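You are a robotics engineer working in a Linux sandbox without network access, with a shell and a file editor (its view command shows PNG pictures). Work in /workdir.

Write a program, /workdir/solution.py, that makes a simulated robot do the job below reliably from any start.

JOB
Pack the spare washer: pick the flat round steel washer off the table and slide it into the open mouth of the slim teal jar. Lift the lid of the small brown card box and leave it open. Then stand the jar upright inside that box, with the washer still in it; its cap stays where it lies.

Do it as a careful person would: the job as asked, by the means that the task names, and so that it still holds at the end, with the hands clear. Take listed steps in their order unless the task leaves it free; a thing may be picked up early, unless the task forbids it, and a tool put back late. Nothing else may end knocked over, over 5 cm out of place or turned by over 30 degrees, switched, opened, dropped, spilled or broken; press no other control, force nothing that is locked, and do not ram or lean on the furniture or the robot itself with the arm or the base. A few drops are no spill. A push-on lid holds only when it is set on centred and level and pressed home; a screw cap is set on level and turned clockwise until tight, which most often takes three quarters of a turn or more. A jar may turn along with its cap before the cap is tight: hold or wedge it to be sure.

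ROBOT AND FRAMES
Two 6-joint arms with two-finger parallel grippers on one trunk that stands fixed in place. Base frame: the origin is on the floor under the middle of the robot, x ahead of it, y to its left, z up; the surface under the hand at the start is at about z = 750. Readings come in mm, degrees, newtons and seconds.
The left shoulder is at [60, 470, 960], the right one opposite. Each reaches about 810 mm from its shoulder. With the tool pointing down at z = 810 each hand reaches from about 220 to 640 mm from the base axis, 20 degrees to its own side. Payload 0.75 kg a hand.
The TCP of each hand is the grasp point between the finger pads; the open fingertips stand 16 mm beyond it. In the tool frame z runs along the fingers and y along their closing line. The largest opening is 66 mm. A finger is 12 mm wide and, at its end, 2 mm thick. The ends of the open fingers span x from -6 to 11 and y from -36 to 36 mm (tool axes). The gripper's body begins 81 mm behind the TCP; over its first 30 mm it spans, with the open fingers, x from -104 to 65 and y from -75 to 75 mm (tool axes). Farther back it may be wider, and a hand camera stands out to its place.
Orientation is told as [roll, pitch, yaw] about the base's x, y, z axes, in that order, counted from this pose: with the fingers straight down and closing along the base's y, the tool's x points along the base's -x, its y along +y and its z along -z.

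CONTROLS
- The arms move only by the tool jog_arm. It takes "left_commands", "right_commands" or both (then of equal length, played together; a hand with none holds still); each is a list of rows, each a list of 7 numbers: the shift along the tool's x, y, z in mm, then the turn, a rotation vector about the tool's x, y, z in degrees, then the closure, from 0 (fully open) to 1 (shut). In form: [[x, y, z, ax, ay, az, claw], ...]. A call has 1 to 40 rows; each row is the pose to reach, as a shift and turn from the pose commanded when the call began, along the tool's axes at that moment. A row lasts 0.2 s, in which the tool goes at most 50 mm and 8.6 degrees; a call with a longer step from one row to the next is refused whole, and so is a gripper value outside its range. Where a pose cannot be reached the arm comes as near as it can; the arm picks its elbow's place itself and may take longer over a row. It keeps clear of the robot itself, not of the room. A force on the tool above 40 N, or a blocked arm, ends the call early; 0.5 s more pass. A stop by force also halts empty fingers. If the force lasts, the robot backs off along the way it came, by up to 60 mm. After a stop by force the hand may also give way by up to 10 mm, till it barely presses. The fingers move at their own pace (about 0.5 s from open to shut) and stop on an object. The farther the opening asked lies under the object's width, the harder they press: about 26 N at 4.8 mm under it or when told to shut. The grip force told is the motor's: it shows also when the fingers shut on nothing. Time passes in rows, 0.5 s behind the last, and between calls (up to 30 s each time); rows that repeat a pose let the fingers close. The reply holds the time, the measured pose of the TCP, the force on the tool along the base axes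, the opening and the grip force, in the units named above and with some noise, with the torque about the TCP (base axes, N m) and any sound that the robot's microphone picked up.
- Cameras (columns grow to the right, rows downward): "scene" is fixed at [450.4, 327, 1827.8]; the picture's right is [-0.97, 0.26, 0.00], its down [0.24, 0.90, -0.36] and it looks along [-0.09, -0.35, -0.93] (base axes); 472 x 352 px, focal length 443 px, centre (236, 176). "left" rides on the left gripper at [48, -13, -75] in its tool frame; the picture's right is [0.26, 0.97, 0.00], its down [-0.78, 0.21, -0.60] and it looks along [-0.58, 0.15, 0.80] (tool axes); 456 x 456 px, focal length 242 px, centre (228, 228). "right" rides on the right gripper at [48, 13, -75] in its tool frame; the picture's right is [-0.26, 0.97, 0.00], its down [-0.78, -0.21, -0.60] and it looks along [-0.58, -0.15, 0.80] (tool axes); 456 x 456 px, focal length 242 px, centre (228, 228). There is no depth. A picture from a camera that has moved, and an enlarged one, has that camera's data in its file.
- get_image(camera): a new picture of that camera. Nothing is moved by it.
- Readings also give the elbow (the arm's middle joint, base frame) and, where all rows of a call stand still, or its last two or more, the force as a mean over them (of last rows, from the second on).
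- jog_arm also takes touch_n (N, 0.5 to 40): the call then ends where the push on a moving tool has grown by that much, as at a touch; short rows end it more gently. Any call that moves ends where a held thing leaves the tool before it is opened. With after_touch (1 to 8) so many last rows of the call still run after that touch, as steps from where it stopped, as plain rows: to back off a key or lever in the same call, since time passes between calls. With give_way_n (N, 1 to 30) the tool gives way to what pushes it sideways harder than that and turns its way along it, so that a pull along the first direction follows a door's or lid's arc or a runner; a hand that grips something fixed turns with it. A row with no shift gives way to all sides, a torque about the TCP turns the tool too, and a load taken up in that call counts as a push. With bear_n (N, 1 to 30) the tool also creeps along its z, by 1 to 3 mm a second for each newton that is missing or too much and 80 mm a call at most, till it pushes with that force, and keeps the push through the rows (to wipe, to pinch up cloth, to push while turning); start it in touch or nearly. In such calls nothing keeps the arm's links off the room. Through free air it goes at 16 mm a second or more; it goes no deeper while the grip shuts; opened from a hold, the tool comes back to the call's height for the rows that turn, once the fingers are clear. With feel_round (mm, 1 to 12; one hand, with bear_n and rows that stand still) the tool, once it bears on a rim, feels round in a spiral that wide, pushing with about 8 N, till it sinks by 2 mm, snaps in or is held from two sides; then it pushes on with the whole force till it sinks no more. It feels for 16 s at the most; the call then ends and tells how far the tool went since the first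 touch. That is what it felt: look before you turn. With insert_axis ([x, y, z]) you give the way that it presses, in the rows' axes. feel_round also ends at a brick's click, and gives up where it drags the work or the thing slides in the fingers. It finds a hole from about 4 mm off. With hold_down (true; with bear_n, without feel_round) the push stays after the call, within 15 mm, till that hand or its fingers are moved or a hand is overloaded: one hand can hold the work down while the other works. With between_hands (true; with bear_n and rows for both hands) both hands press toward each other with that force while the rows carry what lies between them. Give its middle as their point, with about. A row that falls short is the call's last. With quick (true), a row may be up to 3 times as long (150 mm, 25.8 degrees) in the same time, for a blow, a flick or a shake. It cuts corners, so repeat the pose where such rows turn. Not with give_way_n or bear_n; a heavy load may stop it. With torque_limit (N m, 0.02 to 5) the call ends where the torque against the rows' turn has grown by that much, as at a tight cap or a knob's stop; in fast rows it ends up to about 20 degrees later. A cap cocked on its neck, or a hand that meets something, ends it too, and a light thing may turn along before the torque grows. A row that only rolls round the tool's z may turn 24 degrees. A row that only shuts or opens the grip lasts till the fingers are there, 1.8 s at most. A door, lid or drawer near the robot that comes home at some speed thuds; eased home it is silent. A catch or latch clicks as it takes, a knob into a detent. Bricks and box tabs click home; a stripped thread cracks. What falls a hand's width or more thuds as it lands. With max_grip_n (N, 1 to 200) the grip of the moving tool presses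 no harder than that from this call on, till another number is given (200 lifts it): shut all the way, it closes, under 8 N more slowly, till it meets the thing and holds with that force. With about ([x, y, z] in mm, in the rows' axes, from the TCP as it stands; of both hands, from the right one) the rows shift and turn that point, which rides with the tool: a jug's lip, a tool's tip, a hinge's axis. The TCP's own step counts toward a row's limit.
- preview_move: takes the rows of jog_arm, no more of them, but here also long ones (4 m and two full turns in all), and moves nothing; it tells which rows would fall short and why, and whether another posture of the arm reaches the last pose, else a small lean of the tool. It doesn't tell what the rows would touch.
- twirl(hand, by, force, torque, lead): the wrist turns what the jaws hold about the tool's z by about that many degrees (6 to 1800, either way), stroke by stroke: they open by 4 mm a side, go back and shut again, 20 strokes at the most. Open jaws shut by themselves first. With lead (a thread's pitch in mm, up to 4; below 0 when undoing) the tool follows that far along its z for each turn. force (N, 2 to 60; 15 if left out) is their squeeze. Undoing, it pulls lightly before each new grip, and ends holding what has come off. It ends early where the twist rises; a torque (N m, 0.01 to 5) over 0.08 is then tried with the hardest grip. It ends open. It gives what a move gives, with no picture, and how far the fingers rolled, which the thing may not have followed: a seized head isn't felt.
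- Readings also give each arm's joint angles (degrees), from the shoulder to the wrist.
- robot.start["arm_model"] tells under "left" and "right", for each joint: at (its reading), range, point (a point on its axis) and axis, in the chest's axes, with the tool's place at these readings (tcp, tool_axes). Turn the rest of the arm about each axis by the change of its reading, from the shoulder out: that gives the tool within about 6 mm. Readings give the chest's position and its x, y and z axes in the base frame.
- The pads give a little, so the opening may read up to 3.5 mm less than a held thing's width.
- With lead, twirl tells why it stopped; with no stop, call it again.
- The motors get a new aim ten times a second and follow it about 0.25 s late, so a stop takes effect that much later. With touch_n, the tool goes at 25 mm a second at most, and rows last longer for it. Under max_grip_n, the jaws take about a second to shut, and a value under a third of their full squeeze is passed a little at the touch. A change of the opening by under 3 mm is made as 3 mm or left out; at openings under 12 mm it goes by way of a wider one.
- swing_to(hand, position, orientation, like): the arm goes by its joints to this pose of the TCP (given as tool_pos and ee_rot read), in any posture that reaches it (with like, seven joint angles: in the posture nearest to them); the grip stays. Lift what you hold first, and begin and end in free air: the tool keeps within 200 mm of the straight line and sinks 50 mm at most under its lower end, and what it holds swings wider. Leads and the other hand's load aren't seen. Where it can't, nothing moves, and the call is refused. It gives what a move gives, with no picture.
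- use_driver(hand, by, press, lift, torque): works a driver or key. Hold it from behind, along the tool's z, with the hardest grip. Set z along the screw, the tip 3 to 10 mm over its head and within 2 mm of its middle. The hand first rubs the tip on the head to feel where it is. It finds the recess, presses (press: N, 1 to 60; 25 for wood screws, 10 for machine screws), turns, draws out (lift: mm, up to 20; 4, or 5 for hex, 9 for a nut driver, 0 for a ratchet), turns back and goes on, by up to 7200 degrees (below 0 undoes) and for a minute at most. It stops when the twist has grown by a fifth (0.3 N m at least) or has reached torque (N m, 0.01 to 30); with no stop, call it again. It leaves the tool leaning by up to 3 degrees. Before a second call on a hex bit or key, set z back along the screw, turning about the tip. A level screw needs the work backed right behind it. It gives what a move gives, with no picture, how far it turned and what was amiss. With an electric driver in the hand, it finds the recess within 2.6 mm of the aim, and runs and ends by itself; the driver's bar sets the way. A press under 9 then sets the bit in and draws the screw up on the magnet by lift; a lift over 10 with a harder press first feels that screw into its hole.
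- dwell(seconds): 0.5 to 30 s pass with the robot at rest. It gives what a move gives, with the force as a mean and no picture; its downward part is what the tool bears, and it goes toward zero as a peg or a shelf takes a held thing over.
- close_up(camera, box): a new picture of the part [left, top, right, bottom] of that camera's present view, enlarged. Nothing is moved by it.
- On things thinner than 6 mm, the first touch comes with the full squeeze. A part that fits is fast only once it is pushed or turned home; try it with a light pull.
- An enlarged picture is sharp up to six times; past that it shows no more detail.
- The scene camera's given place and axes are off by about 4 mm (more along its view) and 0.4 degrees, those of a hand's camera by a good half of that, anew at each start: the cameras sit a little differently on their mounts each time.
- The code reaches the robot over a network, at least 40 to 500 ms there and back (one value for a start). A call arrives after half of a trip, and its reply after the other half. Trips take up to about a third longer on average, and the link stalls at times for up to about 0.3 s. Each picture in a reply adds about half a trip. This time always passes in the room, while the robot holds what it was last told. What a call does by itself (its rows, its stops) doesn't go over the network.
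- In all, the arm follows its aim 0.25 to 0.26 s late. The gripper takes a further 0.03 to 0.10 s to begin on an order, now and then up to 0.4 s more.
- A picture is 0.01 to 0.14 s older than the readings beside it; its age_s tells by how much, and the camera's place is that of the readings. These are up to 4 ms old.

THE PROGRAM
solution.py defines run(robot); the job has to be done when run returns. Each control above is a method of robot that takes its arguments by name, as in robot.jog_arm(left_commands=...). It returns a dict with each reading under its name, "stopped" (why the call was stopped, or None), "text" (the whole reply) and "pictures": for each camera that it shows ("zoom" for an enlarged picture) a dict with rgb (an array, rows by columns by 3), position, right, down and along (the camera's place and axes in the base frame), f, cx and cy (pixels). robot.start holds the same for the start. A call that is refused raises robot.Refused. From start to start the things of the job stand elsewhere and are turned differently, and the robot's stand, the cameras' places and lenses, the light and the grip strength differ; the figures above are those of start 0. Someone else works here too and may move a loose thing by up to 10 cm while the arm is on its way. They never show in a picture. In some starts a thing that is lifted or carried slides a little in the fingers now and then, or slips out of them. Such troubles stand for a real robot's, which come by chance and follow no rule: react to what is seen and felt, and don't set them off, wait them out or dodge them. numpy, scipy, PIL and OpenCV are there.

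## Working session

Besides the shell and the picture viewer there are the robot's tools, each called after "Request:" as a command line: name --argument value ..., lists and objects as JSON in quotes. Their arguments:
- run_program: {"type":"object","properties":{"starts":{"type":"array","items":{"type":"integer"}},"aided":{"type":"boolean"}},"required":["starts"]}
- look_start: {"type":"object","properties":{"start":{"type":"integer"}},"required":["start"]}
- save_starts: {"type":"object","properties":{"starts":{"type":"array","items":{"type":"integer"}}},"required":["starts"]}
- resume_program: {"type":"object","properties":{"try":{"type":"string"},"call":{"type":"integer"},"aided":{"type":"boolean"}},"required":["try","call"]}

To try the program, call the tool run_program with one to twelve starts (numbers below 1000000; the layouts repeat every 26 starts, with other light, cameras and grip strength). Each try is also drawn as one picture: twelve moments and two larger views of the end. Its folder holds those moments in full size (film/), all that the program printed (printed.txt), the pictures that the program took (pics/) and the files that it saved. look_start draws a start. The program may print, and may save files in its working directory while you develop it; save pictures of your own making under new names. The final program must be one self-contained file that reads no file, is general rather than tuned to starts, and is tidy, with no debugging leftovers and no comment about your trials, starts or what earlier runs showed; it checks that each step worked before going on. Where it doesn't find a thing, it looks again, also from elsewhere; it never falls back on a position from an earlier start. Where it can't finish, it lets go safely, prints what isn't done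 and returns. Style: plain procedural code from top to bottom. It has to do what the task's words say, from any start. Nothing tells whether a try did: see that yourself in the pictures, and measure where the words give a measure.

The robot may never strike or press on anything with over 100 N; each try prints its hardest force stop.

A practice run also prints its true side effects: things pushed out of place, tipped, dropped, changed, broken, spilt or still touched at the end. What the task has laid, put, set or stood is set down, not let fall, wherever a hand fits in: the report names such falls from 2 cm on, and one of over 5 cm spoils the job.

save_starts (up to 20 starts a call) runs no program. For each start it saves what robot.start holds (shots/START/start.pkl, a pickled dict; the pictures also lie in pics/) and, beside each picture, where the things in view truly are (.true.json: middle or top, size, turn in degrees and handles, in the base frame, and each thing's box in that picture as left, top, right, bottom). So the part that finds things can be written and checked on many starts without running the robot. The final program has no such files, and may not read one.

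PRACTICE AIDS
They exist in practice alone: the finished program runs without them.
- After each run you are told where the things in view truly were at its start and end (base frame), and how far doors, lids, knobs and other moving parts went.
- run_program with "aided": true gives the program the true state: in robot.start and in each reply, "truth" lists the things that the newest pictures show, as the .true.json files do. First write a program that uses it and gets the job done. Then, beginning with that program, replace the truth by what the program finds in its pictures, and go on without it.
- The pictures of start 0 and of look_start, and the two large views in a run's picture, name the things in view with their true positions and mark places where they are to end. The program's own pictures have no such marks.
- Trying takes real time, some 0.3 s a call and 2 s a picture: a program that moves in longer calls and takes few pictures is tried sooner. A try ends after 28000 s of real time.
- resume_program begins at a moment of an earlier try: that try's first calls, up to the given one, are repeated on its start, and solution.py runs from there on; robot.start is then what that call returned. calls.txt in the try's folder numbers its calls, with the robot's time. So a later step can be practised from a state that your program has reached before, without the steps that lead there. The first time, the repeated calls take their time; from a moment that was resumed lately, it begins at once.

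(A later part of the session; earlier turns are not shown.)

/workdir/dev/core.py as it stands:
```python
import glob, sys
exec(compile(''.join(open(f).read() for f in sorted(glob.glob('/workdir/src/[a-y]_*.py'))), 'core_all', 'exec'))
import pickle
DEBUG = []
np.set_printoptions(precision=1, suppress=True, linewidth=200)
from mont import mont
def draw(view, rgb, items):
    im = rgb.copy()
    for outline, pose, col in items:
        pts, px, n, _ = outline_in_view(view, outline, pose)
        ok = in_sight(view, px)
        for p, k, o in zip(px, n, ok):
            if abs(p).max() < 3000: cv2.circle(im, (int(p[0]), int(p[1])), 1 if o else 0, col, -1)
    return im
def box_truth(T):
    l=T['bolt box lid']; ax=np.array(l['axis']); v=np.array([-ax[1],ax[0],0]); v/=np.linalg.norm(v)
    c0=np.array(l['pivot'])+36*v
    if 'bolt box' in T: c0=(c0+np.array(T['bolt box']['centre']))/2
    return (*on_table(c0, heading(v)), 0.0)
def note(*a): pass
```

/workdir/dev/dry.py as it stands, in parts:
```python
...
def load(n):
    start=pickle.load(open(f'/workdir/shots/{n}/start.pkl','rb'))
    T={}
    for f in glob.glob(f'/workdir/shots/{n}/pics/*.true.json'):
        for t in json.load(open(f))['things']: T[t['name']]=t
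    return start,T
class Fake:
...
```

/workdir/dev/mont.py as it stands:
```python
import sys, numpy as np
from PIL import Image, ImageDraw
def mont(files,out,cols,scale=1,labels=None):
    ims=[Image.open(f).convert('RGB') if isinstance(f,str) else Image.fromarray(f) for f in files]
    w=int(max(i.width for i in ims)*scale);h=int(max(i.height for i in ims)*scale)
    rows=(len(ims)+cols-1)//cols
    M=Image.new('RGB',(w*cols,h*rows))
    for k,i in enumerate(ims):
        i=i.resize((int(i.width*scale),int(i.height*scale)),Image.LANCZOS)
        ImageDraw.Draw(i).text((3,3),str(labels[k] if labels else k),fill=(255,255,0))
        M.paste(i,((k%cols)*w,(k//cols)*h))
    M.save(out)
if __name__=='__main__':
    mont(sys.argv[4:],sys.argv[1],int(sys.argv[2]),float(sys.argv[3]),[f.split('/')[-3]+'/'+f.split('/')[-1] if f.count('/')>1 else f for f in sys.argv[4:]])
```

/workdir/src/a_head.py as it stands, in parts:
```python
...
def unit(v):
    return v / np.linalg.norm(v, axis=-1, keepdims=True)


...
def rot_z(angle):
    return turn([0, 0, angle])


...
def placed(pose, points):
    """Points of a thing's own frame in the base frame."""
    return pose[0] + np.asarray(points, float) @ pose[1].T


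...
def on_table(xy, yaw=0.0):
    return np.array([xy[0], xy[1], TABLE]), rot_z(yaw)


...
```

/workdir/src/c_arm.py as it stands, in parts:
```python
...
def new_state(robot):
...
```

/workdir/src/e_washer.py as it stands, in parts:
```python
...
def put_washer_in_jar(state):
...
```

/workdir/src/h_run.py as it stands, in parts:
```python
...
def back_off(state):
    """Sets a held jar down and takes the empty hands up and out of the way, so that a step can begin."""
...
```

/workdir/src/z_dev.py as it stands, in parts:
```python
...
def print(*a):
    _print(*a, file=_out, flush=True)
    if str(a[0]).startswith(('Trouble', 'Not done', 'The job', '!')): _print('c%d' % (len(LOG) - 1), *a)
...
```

```bash
cd /workdir && python3 dev/mont.py dev/m1.png 4 0.75 runs/037_start131/fit_{25,27,29,31,33,35,37,39}.jpg && python3 dev/mont.py dev/m2.png 5 0.6 runs/024_start57/x_*.jpg; cat runs/02[4-9]_start57/printed.txt | cut -c1-200
```

```text
c2 ! start true centre [  0.1  -5.4 153. ] foot [ 1.  -5.7 60. ] z [806.0, 1001.0] tilt 0 lid 119.5 [14.4, -8.3, 2.0]
c5 ! aside true centre [ 12.7  -6.  163. ] foot [12.3 -6.9 69. ] z [815.0, 1010.0] tilt 0 lid 119.5 [-11.9, 7.4, -5.4]
c7 ! on rim true centre [ 16.  -3. 147.] foot [16.4 -2.  54. ] z [799.0, 995.0] tilt 1 lid 119.5 [2.2, -1.3, 10.4]
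c9 ! lifted true centre [ 12.   -7.9 164. ] foot [12.  -7.9 70. ] z [816.0, 1011.0] tilt 0 lid 119.6 [-1.7, 1.3, -10.3]
c13 ! back true centre [  0.1  -5.4 153. ] foot [-0.3 -6.3 60. ] z [806.0, 1001.0] tilt 0 lid 119.6 [2.4, -0.2, 6.8]
c15 ! z-3 true centre [  0.1  -5.4 150. ] foot [ 0.1 -5.4 57. ] z [803.0, 998.0] tilt 0 lid 119.6 [1.9, -0.1, 6.8]
c17 ! z-6 true centre [ -1.2  -6.  147. ] foot [-1.6 -6.9 53. ] z [799.0, 994.0] tilt 0 lid 119.6 [2.6, -2.1, 6.2]
c19 ! z-9 true centre [  0.1  -5.4 144. ] foot [ 0.1 -5.4 51. ] z [796.0, 992.0] tilt 0 lid 119.6 [1.5, -1.4, 6.6]
c21 ! z-12 true centre [  0.1  -5.4 142. ] foot [ 0.1 -5.4 48. ] z [794.0, 990.0] tilt 0 lid 119.6 [1.5, -2.9, 6.9]
c23 ! z-15 true centre [ -0.3  -6.3 139. ] foot [ 0.6 -6.7 46. ] z [791.0, 987.0] tilt 0 lid 119.6 [2.6, -1.9, 5.0]
c25 ! z-20 true centre [ -1.2  -6.  132. ] foot [-1.2 -6.  39. ] z [785.0, 980.0] tilt 0 lid 119.6 [2.6, -0.5, 6.8]
c27 ! out true centre [ -0.3  -6.3 166. ] foot [-0.3 -6.3 73. ] z [819.0, 1014.0] tilt 0 lid 119.6 [-0.4, 0.3, -11.0]
c29 ! away true centre [ 56.7  -5.9 191. ] foot [56.7 -5.9 98. ] z [844.0, 1039.0] tilt 0 lid 119.6 [-13.3, 9.3, -7.9]
c31 ! wait true centre [ 56.7  -5.9 191. ] foot [56.7 -5.9 98. ] z [844.0, 1039.0] tilt 0 lid 119.6 [-13.3, 9.3, -7.9]
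c2 ! start true centre [  0.1  -5.4 153. ] foot [ 1.  -5.7 60. ] z [806.0, 1001.0] tilt 0 lid 119.5 [14.2, -8.0, 2.0]
c4 ! z-2 true centre [ -2.2  -5.6 149. ] foot [-2.2 -5.6 56. ] z [802.0, 997.0] tilt 0 lid 119.5 [10.0, -5.2, 4.3]
c6 ! z-3 true centre [ -1.2  -6.  150. ] foot [-0.9 -5.  57. ] z [803.0, 998.0] tilt 0 lid 119.5 [-7.5, 6.0, -7.9]
c8 ! z-5 true centre [  1.4  -4.8 152. ] foot [ 2.6 -4.2 58. ] z [804.0, 999.0] tilt 1 lid 119.5 [5.5, -3.8, 2.8]
c10 ! z-6 true centre [ -0.5  -4.1 150. ] foot [ 0.4 -4.5 57. ] z [802.0, 998.0] tilt 1 lid 119.5 [4.6, -3.7, 5.2]
c12 ! z-8 true centre [ -0.9  -5.  149. ] foot [ 0.1 -5.4 55. ] z [801.0, 997.0] tilt 1 lid 119.5 [1.8, -0.5, 6.0]
c14 ! z-9 true centre [ -0.9  -5.  145. ] foot [-0.9 -5.  51. ] z [797.0, 992.0] tilt 0 lid 119.5 [3.0, 0.0, 6.2]
c16 ! z-11 true centre [  0.1  -5.4 142. ] foot [ 0.1 -5.4 48. ] z [794.0, 990.0] tilt 0 lid 119.5 [0.8, -0.6, 5.6]
c18 ! z-13 true centre [  0.1  -5.4 142. ] foot [ 1.  -5.7 48. ] z [794.0, 990.0] tilt 0 lid 119.5 [2.0, -1.4, 6.5]
c20 ! z-16 true centre [ -0.3  -6.3 138. ] foot [ 0.6 -6.7 44. ] z [790.0, 986.0] tilt 0 lid 119.5 [1.8, -2.3, 7.2]
c2 ! start true centre [  0.1  -5.4 153. ] foot [ 1.  -5.7 60. ] z [806.0, 1001.0] tilt 0 lid 119.5 [14.2, -8.0, 2.0]
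c5 ! aside true centre [ 81.2  -3.5 165. ] foot [81.2 -3.5 71. ] z [817.0, 1012.0] tilt 0 lid 119.5 [-13.0, 10.7, -5.3]
c7 ! low true centre [ 84.5  -0.5 126. ] foot [84.9  0.4 33. ] z [779.0, 974.0] tilt 0 lid 119.5 [3.4, -2.6, 6.4]
c9 ! near true centre [ 69.1   1.1 126. ] foot [68.5  2.4 33. ] z [778.0, 974.0] tilt 1 lid 119.5 [14.3, -9.1, -1.7]
c11 ! touch true centre [ 69.3  -0.2 123. ] foot [68.7  1.1 30. ] z [775.0, 971.0] tilt 1 lid 119.5 [14.8, -10.1, -2.5]
c13 ! off true centre [ 85.7  -2.  119. ] foot [84.4 -2.6 25. ] z [771.0, 967.0] tilt 1 lid 119.5 [-13.3, 10.7, -3.3]
c17 ! rim outside true centre [ 58.8  -2.7 147. ] foot [58.8 -2.7 53. ] z [799.0, 995.0] tilt 0 lid 119.6 [5.6, -2.2, 10.6]
c21 ! near rim true centre [ 30.6  -3.9 151. ] foot [28.9 -5.4 57. ] z [802.0, 999.0] tilt 1 lid 119.6 [4.0, -1.4, 6.7]
c23 ! rim 25 true centre [ 31.1  -5.2 147. ] foot [28.6 -6.4 54. ] z [799.0, 996.0] tilt 2 lid 119.7 [7.3, -4.4, 12.2]
c1 ! start [470.5, 259.1, 978.5] [3.0, -1.8, 10.7] true centre [ -0.2  -3.2 121. ] foot [ 0.8 -3.5 27. ] z [773.0, 968.0] tilt 0 lid 119.6
c3 ! bear 10 [472.6, 257.9, 977.6] [2.3, -0.6, 13.7] true centre [  1.1  -2.6 120. ] foot [-0.2 -3.2 26. ] z [772.0, 968.0] tilt 1 lid 119.7
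c5 ! bear 20 [476.9, 255.6, 975.9] [1.1, -1.1, 26.8] true centre [  2.2   0.2 119. ] foot [-0.2 -3.2 25. ] z [770.0, 968.0] tilt 3 lid 119.8
c7 ! bear 28 [481.8, 253.8, 971.0] [-0.4, 0.4, 38.8] true centre [  4.2   2.6 118. ] foot [-1.1 -2.8 25. ] z [768.0, 968.0] tilt 5 lid 119.9
c9 ! twist [480.5, 253.5, 962.4] [6.1, -4.0, 30.2] true centre [  3.5   0.8 116. ] foot [-1.1 -2.8 22. ] z [766.0, 965.0] tilt 4 lid 120.0
c11 ! twist [481.7, 254.2, 962.0] [5.1, -2.3, 29.0] true centre [  2.9   2.1 115. ] foot [-1.1 -2.8 22. ] z [765.0, 965.0] tilt 4 lid 120.1
c13 ! up [475.5, 258.1, 962.7] [-2.0, 1.9, 11.7] true centre [ -0.7  -1.9 116. ] foot [-1.4 -3.7 22. ] z [768.0, 964.0] tilt 1 lid 120.1
c15 ! down [475.6, 258.0, 962.8] [4.6, -2.7, 20.0] true centre [ -0.7  -1.9 116. ] foot [-1.1 -2.8 22. ] z [768.0, 964.0] tilt 1 lid 120.2
c17 ! down [476.3, 257.5, 962.6] [3.8, -1.0, 23.4] true centre [  0.6  -1.3 116. ] foot [-1.1 -2.8 22. ] z [767.0, 964.0] tilt 1 lid 120.2
c19 ! down [477.6, 256.3, 962.3] [3.3, -3.5, 27.2] true centre [  0.9  -0.4 116. ] foot [-1.1 -2.8 22. ] z [767.0, 964.0] tilt 2 lid 120.2
c21 ! down [478.4, 256.1, 962.5] [1.9, -1.3, 28.5] true centre [  0.9  -0.4 116. ] foot [-1.1 -2.8 22. ] z [767.0, 965.0] tilt 2 lid 120.2
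c23 ! down [479.2, 256.0, 962.1] [2.9, -0.3, 31.8] true centre [  2.2   0.2 115. ] foot [-1.1 -2.8 22. ] z [766.0, 965.0] tilt 3 lid 120.2
c25 ! down [480.6, 255.4, 962.0] [-0.4, 1.2, 33.0] true centre [  2.6   1.1 115. ] foot [-1.1 -2.8 22. ] z [766.0, 965.0] tilt 3 lid 120.3
c1 ! start [470.5, 259.1, 978.5] [3.0, -1.8, 10.7] true centre [ -0.2  -3.2 121. ] foot [ 0.8 -3.5 27. ] z [773.0, 968.0] tilt 0 lid 119.6
c3 ! twist [476.0, 256.0, 970.4] [8.0, -3.4, 21.9] true centre [  1.5  -1.7 117. ] foot [-0.5 -4.1 24. ] z [768.0, 966.0] tilt 2 lid 119.7
c5 ! twist [475.9, 256.4, 970.0] [8.0, -4.3, 20.5] true centre [  1.5  -1.7 117. ] foot [-0.9 -5.  23. ] z [768.0, 966.0] tilt 2 lid 119.8
c7 ! twist [476.6, 256.4, 969.4] [8.9, -4.6, 21.9] true centre [  0.2  -2.2 116. ] foot [-0.9 -5.  23. ] z [767.0, 965.0] tilt 2 lid 119.9
c9 ! twist [476.8, 256.5, 969.3] [7.8, -4.7, 21.5] true centre [  0.6  -1.3 116. ] foot [-0.5 -4.1 23. ] z [767.0, 965.0] tilt 2 lid 120.0
c11 ! twist [476.6, 256.4, 969.4] [7.4, -4.3, 19.5] true centre [  0.2  -2.2 116. ] foot [-0.9 -5.  23. ] z [767.0, 965.0] tilt 2 lid 120.1
c13 ! twist [477.0, 256.2, 969.3] [6.2, -4.1, 19.3] true centre [  0.2  -2.2 116. ] foot [-0.9 -5.  23. ] z [767.0, 965.0] tilt 2 lid 120.2
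c15 ! twist [476.5, 256.5, 968.7] [7.7, -5.3, 21.9] true centre [  0.2  -2.2 116. ] foot [-0.9 -5.  22. ] z [767.0, 965.0] tilt 2 lid 120.4
c17 ! up [473.5, 258.0, 969.0] [-3.5, 2.4, 9.0] true centre [ -0.5  -4.1 116. ] foot [-0.9 -5.  23. ] z [768.0, 964.0] tilt 1 lid 120.4
c19 ! up [471.2, 259.3, 969.3] [-4.8, 3.1, 3.0] true centre [ -2.2  -5.6 117. ] foot [-0.9 -5.  23. ] z [768.0, 965.0] tilt 1 lid 120.4
c21 ! up [469.4, 260.2, 970.0] [-6.0, 3.1, -3.0] true centre [ -3.5  -6.2 117. ] foot [-1.2 -6.  24. ] z [769.0, 966.0] tilt 2 lid 120.4
c23 ! up [469.3, 260.1, 973.6] [-6.2, 3.9, -7.6] true centre [ -3.8  -7.1 121. ] foot [-1.6 -6.9 27. ] z [772.0, 969.0] tilt 1 lid 120.5
c25 ! up [469.9, 260.1, 978.1] [-2.0, 1.5, -10.7] true centre [ -3.8  -7.1 126. ] foot [-1.6 -6.9 32. ] z [777.0, 974.0] tilt 1 lid 120.5
c27 ! up [470.1, 259.9, 985.9] [-0.5, 1.4, -9.7] true centre [ -3.8  -7.1 133. ] foot [-2.  -7.8 39. ] z [785.0, 981.0] tilt 1 lid 120.5
c29 ! up [471.7, 258.8, 996.0] [-0.2, -0.1, -9.6] true centre [ -2.5  -6.5 143. ] foot [-0.3 -6.3 50. ] z [795.0, 992.0] tilt 1 lid 120.5
c31 ! down [473.1, 258.7, 996.9] [9.3, -3.1, 0.1] true centre [ -0.5  -4.1 144. ] foot [ 1.7 -3.9 51. ] z [796.0, 993.0] tilt 1 lid 120.5
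c33 ! down [473.7, 258.4, 995.0] [10.9, -5.5, 2.7] true centre [ -1.4  -3.7 142. ] foot [ 0.8 -3.5 49. ] z [794.0, 990.0] tilt 1 lid 120.5
c35 ! down [473.4, 258.6, 992.5] [9.1, -2.6, 4.6] true centre [ -1.4  -3.7 139. ] foot [ 0.8 -3.5 46. ] z [791.0, 988.0] tilt 1 lid 120.6
c37 ! down [472.6, 258.4, 988.7] [5.9, -3.3, 5.3] true centre [ -1.4  -3.7 136. ] foot [ 0.8 -3.5 42. ] z [787.0, 984.0] tilt 1 lid 120.6
c39 ! down [471.3, 258.8, 984.6] [4.6, -2.6, 5.2] true centre [ -1.8  -4.7 132. ] foot [ 0.4 -4.5 38. ] z [783.0, 980.0] tilt 1 lid 120.6
c41 ! down [470.8, 259.1, 981.2] [2.5, -1.1, 6.8] true centre [ -2.2  -5.6 128. ] foot [ 0.4 -4.5 35. ] z [780.0, 976.0] tilt 1 lid 120.6
c43 ! down [471.1, 259.0, 975.4] [2.3, 0.9, 7.1] true centre [ -1.8  -4.7 122. ] foot [ 0.4 -4.5 29. ] z [774.0, 971.0] tilt 1 lid 120.6
c45 ! down [470.9, 258.8, 971.0] [3.2, -0.3, 8.5] true centre [ -1.8  -4.7 118. ] foot [ 0.4 -4.5 25. ] z [770.0, 967.0] tilt 1 lid 120.7
c47 ! down [472.2, 258.3, 970.2] [5.8, -3.4, 11.6] true centre [ -0.5  -4.1 117. ] foot [ 0.4 -4.5 24. ] z [769.0, 966.0] tilt 1 lid 120.7
c49 ! down [473.6, 257.3, 969.9] [5.1, -0.9, 15.4] true centre [ -0.2  -3.2 117. ] foot [ 0.4 -4.5 23. ] z [769.0, 965.0] tilt 1 lid 120.7
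c51 ! down [475.2, 256.6, 969.8] [4.2, -2.4, 20.0] true centre [  1.1  -2.6 117. ] foot [ 0.4 -4.5 23. ] z [769.0, 965.0] tilt 1 lid 120.7
c53 ! down [476.7, 255.7, 969.6] [4.8, -3.6, 24.2] true centre [  1.5  -1.7 117. ] foot [ 0.8 -3.5 23. ] z [768.0, 965.0] tilt 1 lid 120.7
c19 ! probe 0 55 [ 7.  -0.4 54.3] [-2.0, 1.6, 3.9]
c20 ! probe 0 45 [ 8.   0.3 45.6] [1.5, 0.0, 5.7]
c21 ! probe 0 35 [ 7.3 -0.3 34.8] [-1.9, 0.5, 4.4]
c22 ! probe 0 25 [ 8.9 -0.7 25.2] [0.9, 0.4, 4.7]
c23 ! probe 0 20 [ 8.4  0.9 19.5] [2.3, -0.4, 4.9]
c24 ! probe 0 15 [ 8.4  1.1 15.6] [-2.2, 1.7, 5.9]
c25 ! probe 0 8 [ 9.4  2.  12.1] [3.9, -2.6, 10.0]
c26 ! probe 0 0 [10.4  1.6  5.9] [3.3, -1.2, 15.2]
Traceback (most recent call last):
  File "solution.py", line 1697, in run
    try: _run(Recorder(robot).complete())
         ~~~~^^^^^^^^^^^^^^^^^^^^^^^^^^^^
  File "solution.py", line 1636, in run
    settle(state, h, over(y, 70), 3); fix_on(state, h, 'box')
                                      ~~~~~~^^^^^^^^^^^^^^^^^
  File "solution.py", line 906, in fix_on
    raise Trouble("the %s is not where it was seen" % thing)
<run_path>.Trouble: the box is not where it was seen
```

View /workdir/dev/m1.png

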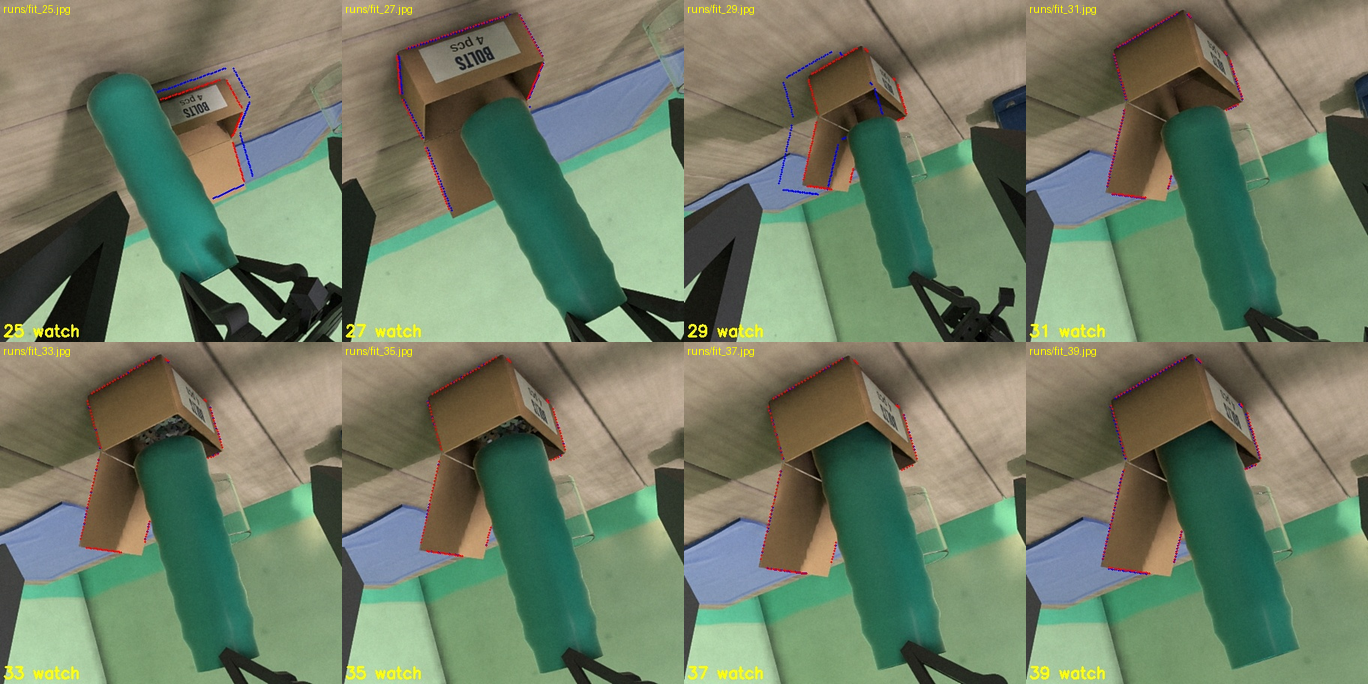

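View /workdir/dev/m2.png

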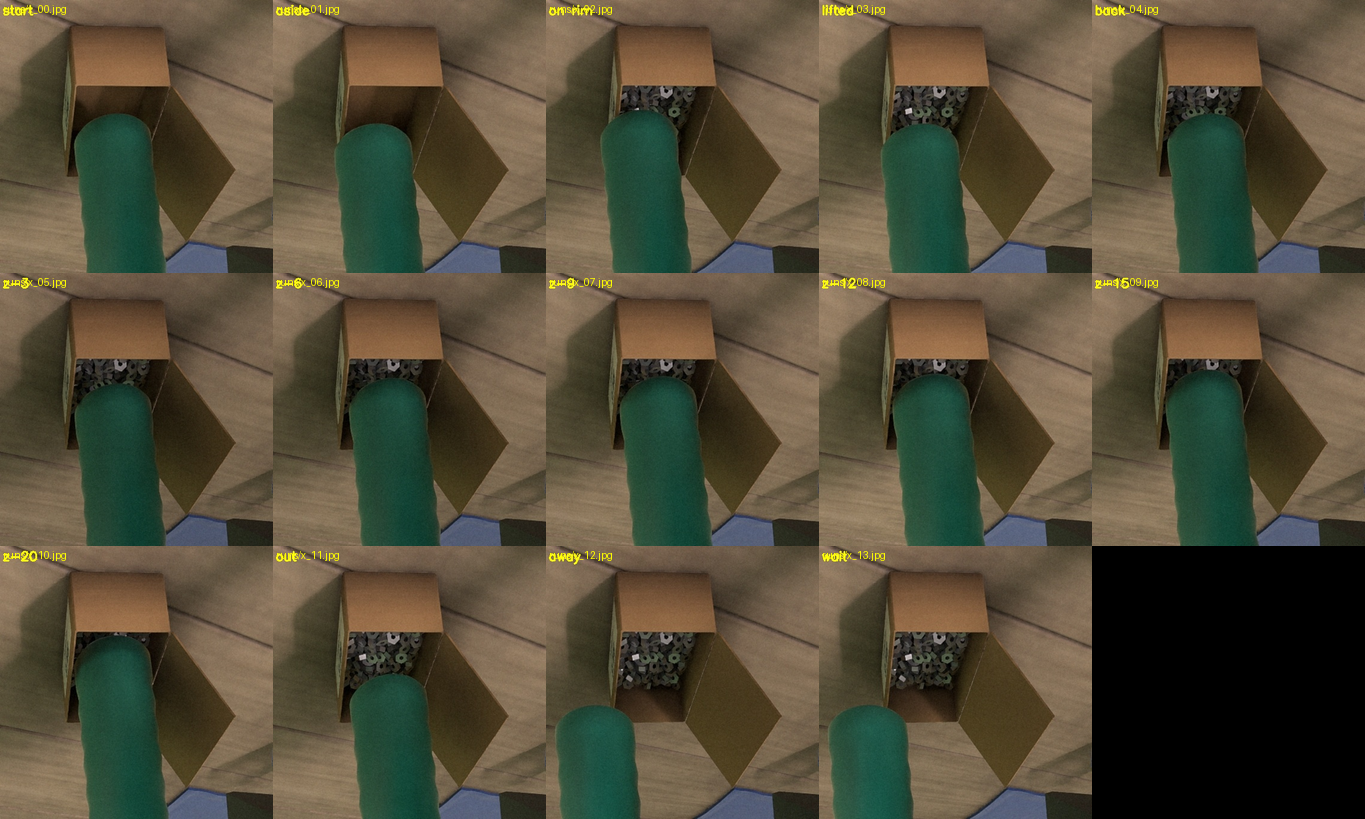

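```bash
cd /workdir && cat dev/dry3.py | head -60; echo ------; cat dev/dry4.py | head -60; echo -----; cat dev/dry2.sh; echo; cat dev/slips.py | head -40; cat runs/034_start111/printed.txt
```

```text
from dry import *
import dry as D
def test(n,dist,ang):
    start,T=load(n)
    w={'washer':on_table(T['washer']['centre']),'jar':on_table(T['teal ribbed jar']['centre']),'box':box_truth(T)}
    w['jar0']=w['jar']
    d=unit((w['washer'][0]-w['jar'][0]))
    w['washer']=on_table(w['jar'][0]+rot_z(ang)@d*dist)
    rb=Fake(start,w); out=io.StringIO()
    st=new_state(rb)
    with contextlib.redirect_stdout(out):
        try:
            back_off(st); put_washer_in_jar(st); return '.'
        except Trouble as t: return {'no hand can reach the washer':'R','the right arm has no clear way':'W','the left arm has no clear way':'W','no camera can get a view':'v'}.get(str(t),'?'+str(t))
for n in eval(sys.argv[1]):
    print(n,' | '.join(''.join(test(n,d,a) for a in (-90,-45,0,45,90,180)) for d in (46,60,80,110)),flush=True)
------
from dry import *
import traceback
def test(n,dist,ang):
    start,T=load(n)
    w={'washer':on_table(T['washer']['centre']),'jar':on_table(T['teal ribbed jar']['centre']),'box':box_truth(T)}
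    w['jar0']=w['jar']
    d=unit((w['washer'][0]-w['jar'][0]))
    w['washer']=on_table(w['jar'][0]+rot_z(ang)@d*dist)
    rb=Fake(start,w)
    st=new_state(rb)
    old=G['way_between']
    def wb(state,hand,s,g,speed,wanted):
        r=old(state,hand,s,g,speed,wanted); print('  wb',hand,round(wanted,1),round(r[0],1),tool_at(hand,s)[0].round(),tool_at(hand,g)[0].round()); return r
    G['way_between']=wb
    try:
        back_off(st); put_washer_in_jar(st)
    except Trouble as t: print(n,dist,ang,t,[f.name for f in traceback.extract_tb(t.__traceback__)], w['jar'][0], w['washer'][0])
    G['way_between']=old
for a in [(1,60,-90),(0,60,-90),(6,60,-45),(18,110,180),(17,46,0)]: test(*a)
-----
cd /workdir/dev; export OMP_NUM_THREADS=1 OPENBLAS_NUM_THREADS=1; (python3 dry.py 'range(13)' $@ > d0.txt 2>&1 & python3 dry.py 'range(13,26)' $@ > d1.txt 2>&1; wait); cat d0.txt d1.txt

from core import *
np.set_printoptions(precision=0,suppress=True)
for f in sorted(glob.glob('/workdir/runs/0[23]*/log.pkl')):
    L=pickle.load(open(f,'rb'))['log']
    for i,(n,kw,r) in enumerate(L):
        s=r.get('stopped') or ''
        if 'left the tool' in s:
            h='left' if '(left' in s else 'right'
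            J=[j for j in range(i) if h+'_opening' in L[j][2]]
            if L[J[-1]][2][h+'_opening']>40: continue
            R=Rotation.from_euler('xyz',r[h+'_ee_rot'],degrees=True).as_matrix()
            k=max(j for j in J if L[j][2][h+'_opening']>30)
            R0=Rotation.from_euler('xyz',L[k][2][h+'_ee_rot'],degrees=True).as_matrix()
            w=[t for _,_,rr in L[i+3:i+12] for t in rr.get('truth') or [] if t['name']=='washer']
            p=np.array(r[h+'_tool_pos']); 
            print(f.split('/')[-2],'height %.0f'%(p[2]-766),'tilt %.0f'%tilt_of(R@R0.T), 'went', w and round(np.linalg.norm((np.array(w[0]['centre'])-p)[:2])), w and w[0]['centre'])
Trouble: what the right hand held has slipped out
Trouble: what the right hand held has slipped out
Trouble: no hand can reach the washer
Trouble: no hand can reach the washer
Trouble: no hand can reach the washer
Trouble: no hand can reach the washer
Trouble: no hand can reach the washer
Trouble: no hand can reach the washer
Trouble: no hand can reach the washer
Not done: putting the washer into the jar; opening the box's lid; standing the jar in the box
```

```bash
cd /workdir/dev && cat dry.py | head -90; export OMP_NUM_THREADS=1 OPENBLAS_NUM_THREADS=1; nproc; (timeout 500 python3 dry3.py '[0,1,2,3,4,5,6]' > d0.txt 2>&1 & timeout 500 python3 dry3.py '[7,8,9,10,11,12,13]' > d1.txt 2>&1; wait); cat d0.txt d1.txt
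```

```text
"""Kinematic dry run: perfect arms, vision replaced by truth; checks the planning over layouts."""
from core import *
import core, json, time, io, contextlib
G=core.__dict__
G['true_foot']=lambda:''
def load(n):
    start=pickle.load(open(f'/workdir/shots/{n}/start.pkl','rb'))
    T={}
    for f in glob.glob(f'/workdir/shots/{n}/pics/*.true.json'):
        for t in json.load(open(f))['things']: T[t['name']]=t
    return start,T
class Fake:
    class Refused(Exception): pass
    def __init__(s,start,world): s.start=start; s.world=world; s.r={k:v for k,v in start.items() if k!='pictures'}; s.rows=0; s.min=(999,None)
def run_rows(state,hand,aims,**o):
    rb=state['robot']; arm=state[hand]; arm['aim']=aims[-1]; rb.rows+=len(aims)
    j=aims[-1]
    for _ in range(3): j=aims[-1]-motor_lead(hand,j,arm['directions'])
    if all((a==aims[0]).all() for a in aims) and len(aims)==5: j=read_joints(state,hand)
    def put(j):
        p,R=tool_at(hand,j)
        rb.r[hand+'_tool_pos']=p; rb.r[hand+'_ee_rot']=Rotation.from_matrix(R@TOOL_DOWN).as_euler('xyz',degrees=True); rb.r[hand+'_joint angles']=np.insert(j,2,0)
    old=read_joints(state,hand); state['readings']=rb.r; put(j)
    if state['held'] and state['held']['hand']==hand:
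        f=foot_in_box(state)
        if f[2]<(21 if abs(f[:2]).max()<30 else -1): put(old)
    z=tool_at(hand,j)[0][2]
    rb.r[hand+'_opening']=(1-arm['claw'])*66 if arm['claw']<1 else (rb.r[hand+'_opening'] if rb.r[hand+'_opening'] in(24,55) else 24 if z<800 else 55)
    if state['held']:
        a,b=(arm_balls(h,hand_pose(state,h),joints=read_joints(state,h)) for h in SIDE)
        rb.min=min(rb.min,(gap_to_balls(a,b),'arms'))
def find(state,thing): 
    if thing!='box' or state['box'] is None: state[thing]=state['robot'].world[thing]
    return True
def sight_jar(state,hand,first=False):
    s=seen_from(state['box'],[camera_now(state,hand)['eye'],*placed(state['jar'],[[0,0,0],[0,0,195]])])
    state['robot'].world.setdefault('eyes',[]).append((round(heading(s[0])),round(np.linalg.norm(s[0]))))
    return s
def washer_in_jar(state):
    mouth = state["jar"][0] + JAR_H * UP
    go_to_look(state, ["right", "left"], [(0, mouth + 145 * UP)], mouth, sights=(2.0, 0.0, -0.5)); return True
def inspect_box(state,hands): view_box(state,hands)
def find_jar_and_cap(state):
    find(state,'jar'); v=make_view(state['robot'].start['pictures']['scene']); hide(v,corners_of('jar',state['robot'].world.get('jar0',state['jar']))); state['caps']=cap_places(v)
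G.update(find_jar_and_cap=find_jar_and_cap,run_rows=run_rows,find=find,find_from_above=find,fix_on=lambda *a,**k:None,calibrate_camera=lambda *a:None,sight_jar=sight_jar,washer_in_jar=washer_in_jar,inspect_box=inspect_box,true_box=lambda:'')
def dry(n,move=None,seed=0):
    start,T=load(n)
    w={'washer':on_table(T['washer']['centre']),'jar':on_table(T['teal ribbed jar']['centre']),'box':box_truth(T)}
    w['jar0']=w['jar']
    rng=np.random.default_rng(seed*100+n)
    if move:
        while True:
            d=rot_z(rng.uniform(0,360))@[rng.uniform(50,100),0,0]
            if all(np.linalg.norm(w[move][0]+d-w[k][0])>(130 if 'box' in (k,move) else 80) for k in w if k!=move): break
        w[move]=(w[move][0]+d,*w[move][1:])
    rb=Fake(start,w); out=io.StringIO(); t=time.time()
    with contextlib.redirect_stdout(out): run(rb)
    L=[l for l in out.getvalue().split('\n') if l.startswith(('pinch','Trouble','Not done'))]
    import re
    L=[l.replace('chosen ','').replace("'",'').replace(',','') for l in L]
    e=w.get('eyes',[0,0,0])
    print(n,move or '',w[move][0][:2] if move else '',' | '.join(dict.fromkeys(L)),e[0],e[2:3],'gap %.0f'%rb.min[0],'%ds'%(rb.rows*.2),'cpu %.0f'%(time.time()-t),flush=True)
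if __name__=='__main__':
    for n in eval(sys.argv[1]): dry(n,*sys.argv[2:3],*map(int,sys.argv[3:]))
1
0 WW.RR. | ....R. | ....R. | ......
1 W..RR. | ...RR. | ...R.. | ......
2 WW.RR. | ...RR. | ....R. | ......
3 WW.RR. | ....R. | ....R. | ......
4 R..R.W | ...R.. | ...... | ......
5 WW..RR | ....RR | .....R | ......
6 .W..R. | ....R. | ...... | ......
7 W..RR. | ...RR. | ....R. | ....R.
8 WWR.RR | .....R | .....R | .....R
9 WW.RR. | ....R. | ....R. | ....R.
10 W..RRR | ...R.. | ...... | ......
11 WW.RRR | ...RRR | ....RR | ......
12 W..R.R | ...R.. | ...... | ......
13 WW.RR. | ...RR. | ....R. | ....R.
```

Request:
run_program --starts '[144,145,146,147,148,149,150,151,152,153,154,155]' --aided true

```text
start 144: the program ran to its end; ended at 259 s after 145 calls; force stops 0; side effects: none; picture: runs/038_start144/film.png
truly, at the start (base frame, mm): washer middle [368.0, -142.0, 751.0], turned -161.0 degrees; bolt box lid middle [455.0, 142.0, 801.0], turned to -0.0 degrees (shut 0.0, open 130.0); teal ribbed jar middle [418.0, -55.0, 847.0], turned -97.0 degrees; spares box top [452.0, 145.0, 754.0], turned 47.0 degrees; bolt box middle [452.0, 145.0, 775.0], turned 47.0 degrees
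truly, at the end (base frame, mm): washer middle [443.0, 142.0, 778.0], turned -144.0 degrees; teal jar top [445.0, 141.0, 776.0], turned -87.0 degrees; bolt box lid middle [404.0, 184.0, 834.0], turned to 122.9 degrees (shut 0.0, open 130.0); teal ribbed jar middle [445.0, 139.0, 870.0], turned -87.0 degrees; spares box top [447.0, 143.0, 754.0], turned 46.0 degrees; vice jaw middle [340.0, 680.0, 820.0], slid to 0.0 (shut 0.0, open 80.0); vice screw bar middle [265.0, 680.0, 796.0], turned to 0.0 degrees (shut 0.0, open 200.0); tumbler middle [535.0, 550.0, 796.0], turned -90.0 degrees
truly, parts that move: bolt box lid turns from 0 (shut) to 130 (open) degrees: -0 at the start, -0 to 122.9 on the way, 122.9 at the end; vice jaw slides from 0 (shut) to 80 (open) mm: 0 at the start, 0 to 0 on the way, 0 at the end; vice screw bar turns from 0 (shut) to 200 (open) degrees: 0 at the start, 0 to 0 on the way, 0 at the end
c15 Trouble: the washer is not where it was seen
c145 The job is done.

start 145: the program ran to its end; ended at 202 s after 114 calls; force stops 0; side effects: none; picture: runs/038_start145/film.png
truly, at the start (base frame, mm): washer middle [502.0, -281.0, 751.0], turned -131.0 degrees; teal jar top [396.0, -4.0, 754.0], turned -44.0 degrees; bolt box lid middle [485.0, 220.0, 801.0], turned to -0.0 degrees (shut 0.0, open 130.0); teal ribbed jar middle [396.0, -4.0, 847.0], turned -44.0 degrees; spares box top [488.0, 223.0, 754.0], turned -39.0 degrees; bolt box middle [488.0, 223.0, 775.0], turned -39.0 degrees
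truly, at the end (base frame, mm): teal jar top [487.0, 224.0, 776.0], turned -21.0 degrees; bolt box lid middle [525.0, 269.0, 834.0], turned to 122.1 degrees (shut 0.0, open 130.0); teal ribbed jar middle [487.0, 223.0, 870.0], turned -21.0 degrees; spares box top [488.0, 224.0, 754.0], turned -39.0 degrees; vice jaw middle [340.0, 680.0, 820.0], slid to 0.0 (shut 0.0, open 80.0); vice screw bar middle [265.0, 680.0, 796.0], turned to 0.0 degrees (shut 0.0, open 200.0)
truly, parts that move: bolt box lid turns from 0 (shut) to 130 (open) degrees: -0 at the start, -0 to 122.1 on the way, 122.1 at the end; vice jaw slides from 0 (shut) to 80 (open) mm: 0 at the start, 0 to 0 on the way, 0 at the end; vice screw bar turns from 0 (shut) to 200 (open) degrees: 0 at the start, 0 to 0 on the way, 0 at the end
c114 The job is done.

start 146: the program ran to its end; ended at 218 s after 113 calls; force stops 0; side effects: none; picture: runs/038_start146/film.png
truly, at the start (base frame, mm): washer middle [446.0, -258.0, 751.0], turned -172.0 degrees; teal jar top [352.0, -74.0, 754.0], turned -174.0 degrees; bolt box lid middle [513.0, 340.0, 801.0], turned to -0.0 degrees (shut 0.0, open 130.0); teal ribbed jar middle [352.0, -74.0, 847.0], turned -174.0 degrees; bolt box middle [517.0, 342.0, 775.0], turned -62.0 degrees
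truly, at the end (base frame, mm): teal jar top [519.0, 346.0, 777.0], turned -120.0 degrees; bolt box lid middle [572.0, 370.0, 833.0], turned to 124.1 degrees (shut 0.0, open 130.0); teal ribbed jar middle [516.0, 343.0, 870.0], turned -120.0 degrees
truly, parts that move: bolt box lid turns from 0 (shut) to 130 (open) degrees: -0 at the start, -0 to 124.1 on the way, 124.1 at the end; vice jaw slides from 0 (shut) to 80 (open) mm: 0 at the start, 0 to 0 on the way, 0 at the end
c113 The job is done.

start 147: the program ran to its end; ended at 225 s after 122 calls; force stops 0; side effects: none; picture: runs/038_start147/film.png
truly, at the start (base frame, mm): washer middle [384.0, -260.0, 751.0], turned 19.0 degrees; bolt box lid middle [693.0, 268.0, 801.0], turned to -0.0 degrees (shut 0.0, open 130.0); teal ribbed jar middle [511.0, -45.0, 847.0], turned 85.0 degrees
truly, at the end (base frame, mm): teal jar top [694.0, 262.0, 776.0], turned 112.0 degrees; bolt box lid middle [727.0, 214.0, 834.0], turned to 122.5 degrees (shut 0.0, open 130.0); teal ribbed jar middle [694.0, 263.0, 870.0], turned 112.0 degrees
truly, parts that move: bolt box lid turns from 0 (shut) to 130 (open) degrees: -0 at the start, -0 to 122.5 on the way, 122.5 at the end
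c122 The job is done.

start 148: the program ran to its end; ended at 258 s after 138 calls; force stops 0; side effects: none; picture: runs/038_start148/film.png
truly, at the start (base frame, mm): washer middle [366.0, -199.0, 751.0], turned 33.0 degrees; teal jar top [531.0, -50.0, 754.0], turned 75.0 degrees; bolt box lid middle [643.0, 233.0, 801.0], turned to -0.0 degrees (shut 0.0, open 130.0); teal ribbed jar middle [531.0, -50.0, 847.0], turned 75.0 degrees; spares box top [646.0, 230.0, 754.0], turned -139.0 degrees
truly, at the end (base frame, mm): teal jar top [647.0, 229.0, 776.0], turned 102.0 degrees; bolt box lid middle [685.0, 186.0, 834.0], turned to 121.5 degrees (shut 0.0, open 130.0); teal ribbed jar middle [648.0, 227.0, 870.0], turned 102.0 degrees; spares box top [647.0, 229.0, 754.0], turned -139.0 degrees; vice jaw middle [340.0, 680.0, 820.0], slid to 0.0 (shut 0.0, open 80.0)
truly, parts that move: bolt box lid turns from 0 (shut) to 130 (open) degrees: -0 at the start, -0 to 121.5 on the way, 121.5 at the end; vice jaw slides from 0 (shut) to 80 (open) mm: 0 at the start, 0 to 0 on the way, 0 at the end
c15 Trouble: the washer is not where it was seen
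c138 The job is done.

start 149: the program ran to its end; ended at 254 s after 146 calls; force stops 0; side effects: none; picture: runs/038_start149/film.png
truly, at the start (base frame, mm): washer middle [315.0, -285.0, 751.0], turned -58.0 degrees; teal jar top [265.0, 14.0, 754.0], turned 165.0 degrees; bolt box lid middle [453.0, -10.0, 801.0], turned to -0.0 degrees (shut 0.0, open 130.0); teal ribbed jar middle [265.0, 14.0, 847.0], turned 165.0 degrees; bolt box middle [457.0, -10.0, 775.0], turned -89.0 degrees
truly, at the end (base frame, mm): teal jar top [460.0, -8.0, 777.0], turned 153.0 degrees; bolt box lid middle [518.0, -8.0, 834.0], turned to 122.7 degrees (shut 0.0, open 130.0); teal ribbed jar middle [458.0, -7.0, 870.0], turned 153.0 degrees; spares box top [459.0, -10.0, 754.0], turned -89.0 degrees; tumbler middle [500.0, 518.0, 796.0], turned -90.0 degrees
truly, parts that move: bolt box lid turns from 0 (shut) to 130 (open) degrees: -0 at the start, -0 to 122.7 on the way, 122.7 at the end
c76 ! stopped: stopped in row 11 (left hand): the held thing left the tool; the commanded pose is now the
c76 Trouble: what the left hand held has slipped out
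c93 ! stopped: stopped in row 11 (right hand): the held thing left the tool; the commanded pose is now th
c93 Trouble: what the right hand held has slipped out
c146 The job is done.

start 150: the program ran to its end; ended at 241 s after 127 calls; force stops 0; side effects: none; picture: runs/038_start150/film.png
truly, at the start (base frame, mm): washer middle [602.0, -201.0, 751.0], turned -57.0 degrees; bolt box lid middle [600.0, 113.0, 801.0], turned to -0.0 degrees (shut 0.0, open 130.0); teal ribbed jar middle [462.0, 78.0, 847.0], turned 175.0 degrees; spares box top [603.0, 111.0, 754.0], turned -130.0 degrees
truly, at the end (base frame, mm): teal jar top [603.0, 110.0, 777.0], turned -169.0 degrees; bolt box lid middle [649.0, 72.0, 833.0], turned to 124.5 degrees (shut 0.0, open 130.0); teal ribbed jar middle [606.0, 107.0, 870.0], turned -169.0 degrees; spares box top [604.0, 110.0, 754.0], turned -130.0 degrees; vice jaw middle [340.0, 680.0, 820.0], slid to 0.0 (shut 0.0, open 80.0)
truly, parts that move: bolt box lid turns from 0 (shut) to 130 (open) degrees: -0 at the start, -0 to 124.5 on the way, 124.5 at the end; vice jaw slides from 0 (shut) to 80 (open) mm: 0 at the start, 0 to 0 on the way, 0 at the end
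c76 ! stopped: stopped in row 11 (left hand): the held thing left the tool; the commanded pose is now the
c76 Trouble: what the left hand held has slipped out
c127 The job is done.

start 151: the program ran to its end; ended at 204 s after 108 calls; force stops 0; side effects: none; picture: runs/038_start151/film.png
truly, at the start (base frame, mm): washer middle [366.0, -150.0, 751.0], turned 121.0 degrees; bolt box lid middle [452.0, 31.0, 801.0], turned to -0.0 degrees (shut 0.0, open 130.0); teal ribbed jar middle [271.0, 8.0, 847.0], turned -127.0 degrees; spares box top [452.0, 27.0, 754.0], turned 174.0 degrees; bolt box middle [452.0, 27.0, 775.0], turned 174.0 degrees
truly, at the end (base frame, mm): washer middle [452.0, 26.0, 777.0], turned 157.0 degrees; teal jar top [452.0, 26.0, 776.0], turned -110.0 degrees; bolt box lid middle [446.0, -32.0, 833.0], turned to 123.4 degrees (shut 0.0, open 130.0); teal ribbed jar middle [451.0, 24.0, 870.0], turned -110.0 degrees; spares box top [451.0, 26.0, 754.0], turned 175.0 degrees; tumbler middle [500.0, 552.0, 796.0], turned -90.0 degrees
truly, parts that move: bolt box lid turns from 0 (shut) to 130 (open) degrees: -0 at the start, -0 to 123.4 on the way, 123.4 at the end
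c108 The job is done.

start 152: the program ran to its end; ended at 259 s after 119 calls; force stops 0; side effects: none; picture: runs/038_start152/film.png
truly, at the start (base frame, mm): washer middle [423.0, -203.0, 751.0], turned 146.0 degrees; teal jar top [258.0, -54.0, 754.0], turned 26.0 degrees; bolt box lid middle [417.0, 26.0, 801.0], turned to -0.0 degrees (shut 0.0, open 130.0); teal ribbed jar middle [258.0, -54.0, 847.0], turned 26.0 degrees; spares box top [421.0, 26.0, 754.0], turned -89.0 degrees; bolt box middle [421.0, 26.0, 775.0], turned -89.0 degrees
truly, at the end (base frame, mm): washer middle [425.0, 23.0, 778.0], turned -167.0 degrees; teal jar top [424.0, 24.0, 777.0], turned 45.0 degrees; bolt box lid middle [481.0, 28.0, 834.0], turned to 121.3 degrees (shut 0.0, open 130.0); teal ribbed jar middle [421.0, 22.0, 870.0], turned 45.0 degrees; spares box top [423.0, 26.0, 754.0], turned -89.0 degrees; tumbler middle [500.0, 503.0, 796.0], turned -90.0 degrees
truly, parts that move: bolt box lid turns from 0 (shut) to 130 (open) degrees: -0 at the start, -0 to 121.3 on the way, 121.3 at the end
c119 The job is done.

start 153: the program ran to its end; ended at 235 s after 122 calls; force stops 0; side effects: none; picture: runs/038_start153/film.png
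truly, at the start (base frame, mm): washer middle [519.0, -227.0, 751.0], turned 90.0 degrees; bolt box lid middle [490.0, 193.0, 801.0], turned to -0.0 degrees (shut 0.0, open 130.0); teal ribbed jar middle [450.0, 0.0, 847.0], turned 55.0 degrees; bolt box middle [493.0, 196.0, 775.0], turned -40.0 degrees
truly, at the end (base frame, mm): teal jar top [496.0, 193.0, 776.0], turned 71.0 degrees; bolt box lid middle [530.0, 241.0, 834.0], turned to 121.9 degrees (shut 0.0, open 130.0); teal ribbed jar middle [496.0, 191.0, 870.0], turned 71.0 degrees; spares box top [493.0, 197.0, 754.0], turned -40.0 degrees; vice jaw middle [340.0, 680.0, 820.0], slid to 0.0 (shut 0.0, open 80.0); vice screw bar middle [265.0, 680.0, 796.0], turned to 0.0 degrees (shut 0.0, open 200.0)
truly, parts that move: bolt box lid turns from 0 (shut) to 130 (open) degrees: -0 at the start, -0 to 121.9 on the way, 121.9 at the end; vice jaw slides from 0 (shut) to 80 (open) mm: 0 at the start, 0 to 0 on the way, 0 at the end; vice screw bar turns from 0 (shut) to 200 (open) degrees: 0 at the start, 0 to 0 on the way, 0 at the end
c19 Trouble: the washer is not where it was seen
c122 The job is done.

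start 154: the program ran to its end; ended at 261 s after 127 calls; force stops 0; side effects: none; picture: runs/038_start154/film.png
truly, at the start (base frame, mm): washer middle [575.0, -256.0, 751.0], turned 136.0 degrees; teal jar top [387.0, 57.0, 754.0], turned -55.0 degrees; bolt box lid middle [625.0, 259.0, 801.0], turned to -0.0 degrees (shut 0.0, open 130.0); teal ribbed jar middle [387.0, 57.0, 847.0], turned -55.0 degrees; spares box top [628.0, 257.0, 754.0], turned -123.0 degrees
truly, at the end (base frame, mm): teal jar top [629.0, 253.0, 777.0], turned -24.0 degrees; bolt box lid middle [677.0, 225.0, 834.0], turned to 121.5 degrees (shut 0.0, open 130.0); teal ribbed jar middle [627.0, 256.0, 870.0], turned -24.0 degrees; spares box top [629.0, 256.0, 754.0], turned -123.0 degrees
truly, parts that move: bolt box lid turns from 0 (shut) to 130 (open) degrees: -0 at the start, -0 to 121.5 on the way, 121.5 at the end
c127 The job is done.

start 155: the program ran to its end; ended at 231 s after 120 calls; force stops 0; side effects: none; picture: runs/038_start155/film.png
truly, at the start (base frame, mm): washer middle [497.0, -258.0, 751.0], turned 133.0 degrees; teal jar top [454.0, 78.0, 754.0], turned 16.0 degrees; bolt box lid middle [451.0, 238.0, 801.0], turned to -0.0 degrees (shut 0.0, open 130.0); teal ribbed jar middle [454.0, 78.0, 847.0], turned 16.0 degrees; spares box top [455.0, 239.0, 754.0], turned -77.0 degrees; bolt box middle [455.0, 239.0, 775.0], turned -77.0 degrees
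truly, at the end (base frame, mm): teal jar top [455.0, 244.0, 776.0], turned 29.0 degrees; bolt box lid middle [514.0, 252.0, 833.0], turned to 123.6 degrees (shut 0.0, open 130.0); teal ribbed jar middle [458.0, 243.0, 870.0], turned 29.0 degrees; spares box top [457.0, 238.0, 754.0], turned -76.0 degrees; vice jaw middle [290.0, 730.0, 820.0], slid to 0.0 (shut 0.0, open 80.0)
truly, parts that move: bolt box lid turns from 0 (shut) to 130 (open) degrees: -0 at the start, -0 to 123.6 on the way, 123.6 at the end; vice jaw slides from 0 (shut) to 80 (open) mm: 0 at the start, 0 to 0 on the way, 0 at the end
c24 ! stopped: stopped in row 23 (right hand): the held thing left the tool; the commanded pose is now th
c24 Trouble: what the right hand held has slipped out
c120 The job is done.
```

```bash
cd /workdir && diff -r src src_bak6 && echo same && cat dev/core.py && cat > dev/dry5.py <<'EOF'
from dry import *
def test(n,thing,spot):
    start,T=load(n)
    w={'washer':on_table(T['washer']['centre']),'jar':on_table(T['teal ribbed jar']['centre']),'box':box_truth(T)}
    w['jar0']=w['jar']
    if thing=='jar':
        d=unit((w['washer'][0]-w['jar'][0])); w['washer']=on_table(w['jar'][0]+rot_z(spot[1])@d*spot[0])
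    else:
        w['washer']=on_table(placed(w['box'],[*spot,0]))
    rb=Fake(start,w); out=io.StringIO(); st=new_state(rb)
    with contextlib.redirect_stdout(out):
        try:
            back_off(st); put_washer_in_jar(st); return '.'
        except Trouble as t: return {'no hand can reach the washer':'R','the right arm has no clear way':'W','the left arm has no clear way':'W','no camera can get a view':'v'}.get(str(t),'?'+str(t))
for n in eval(sys.argv[1]):
    t=time.time()
    print(n,' | '.join(''.join(test(n,'jar',(d,a)) for a in (-90,-45,0,45,90,180)) for d in (46,60,80)),'  box',
          ' | '.join(''.join(test(n,'box',s) for s in ((36+g,0),(-36-g,0),(0,56+g),(0,-56-g))) for g in (15,32)),round(time.time()-t),flush=True)
EOF
cd dev; export OMP_NUM_THREADS=1 OPENBLAS_NUM_THREADS=1; timeout 550 python3 dry5.py '[0,1,2,4,7,8,9,11,14,17,19,22]'
```

```text
same
import glob, sys
exec(compile(''.join(open(f).read() for f in sorted(glob.glob('/workdir/src/[a-y]_*.py'))), 'core_all', 'exec'))
import pickle
DEBUG = []
np.set_printoptions(precision=1, suppress=True, linewidth=200)
from mont import mont
def draw(view, rgb, items):
    im = rgb.copy()
    for outline, pose, col in items:
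        pts, px, n, _ = outline_in_view(view, outline, pose)
        ok = in_sight(view, px)
        for p, k, o in zip(px, n, ok):
            if abs(p).max() < 3000: cv2.circle(im, (int(p[0]), int(p[1])), 1 if o else 0, col, -1)
    return im
def box_truth(T):
    l=T['bolt box lid']; ax=np.array(l['axis']); v=np.array([-ax[1],ax[0],0]); v/=np.linalg.norm(v)
    c0=np.array(l['pivot'])+36*v
    if 'bolt box' in T: c0=(c0+np.array(T['bolt box']['centre']))/2
    return (*on_table(c0, heading(v)), 0.0)
def note(*a): pass
0 WW.RR. | ....R. | ....R.   box RRRR | .RRR 9
1 W..RR. | ...RR. | ...R..   box RRRR | .RR. 10
2 WW.RR. | ...RR. | ....R.   box R.R. | R... 11
4 R..R.W | ...R.. | ......   box R.RR | R... 12
7 W..RR. | ...RR. | ....R.   box RRRR | .RRR 10
8 WWR.RR | .....R | .....R   box RRRR | R..R 11
9 WW.RR. | ....R. | ....R.   box RR.R | ...R 10
11 WW.RRR | ...RRR | ....RR   box RRRR | R... 10
14 WW..RR | ....RR | .....R   box R.RR | R... 12
17 W...RR | ....R. | ......   box RR.R | .R.R 8
19 WW.RR. | ....R. | ....R.   box RR.. | RR.. 12
22 W..RRW | ...RR. | ...RR.   box RR.. | .R.. 12
```

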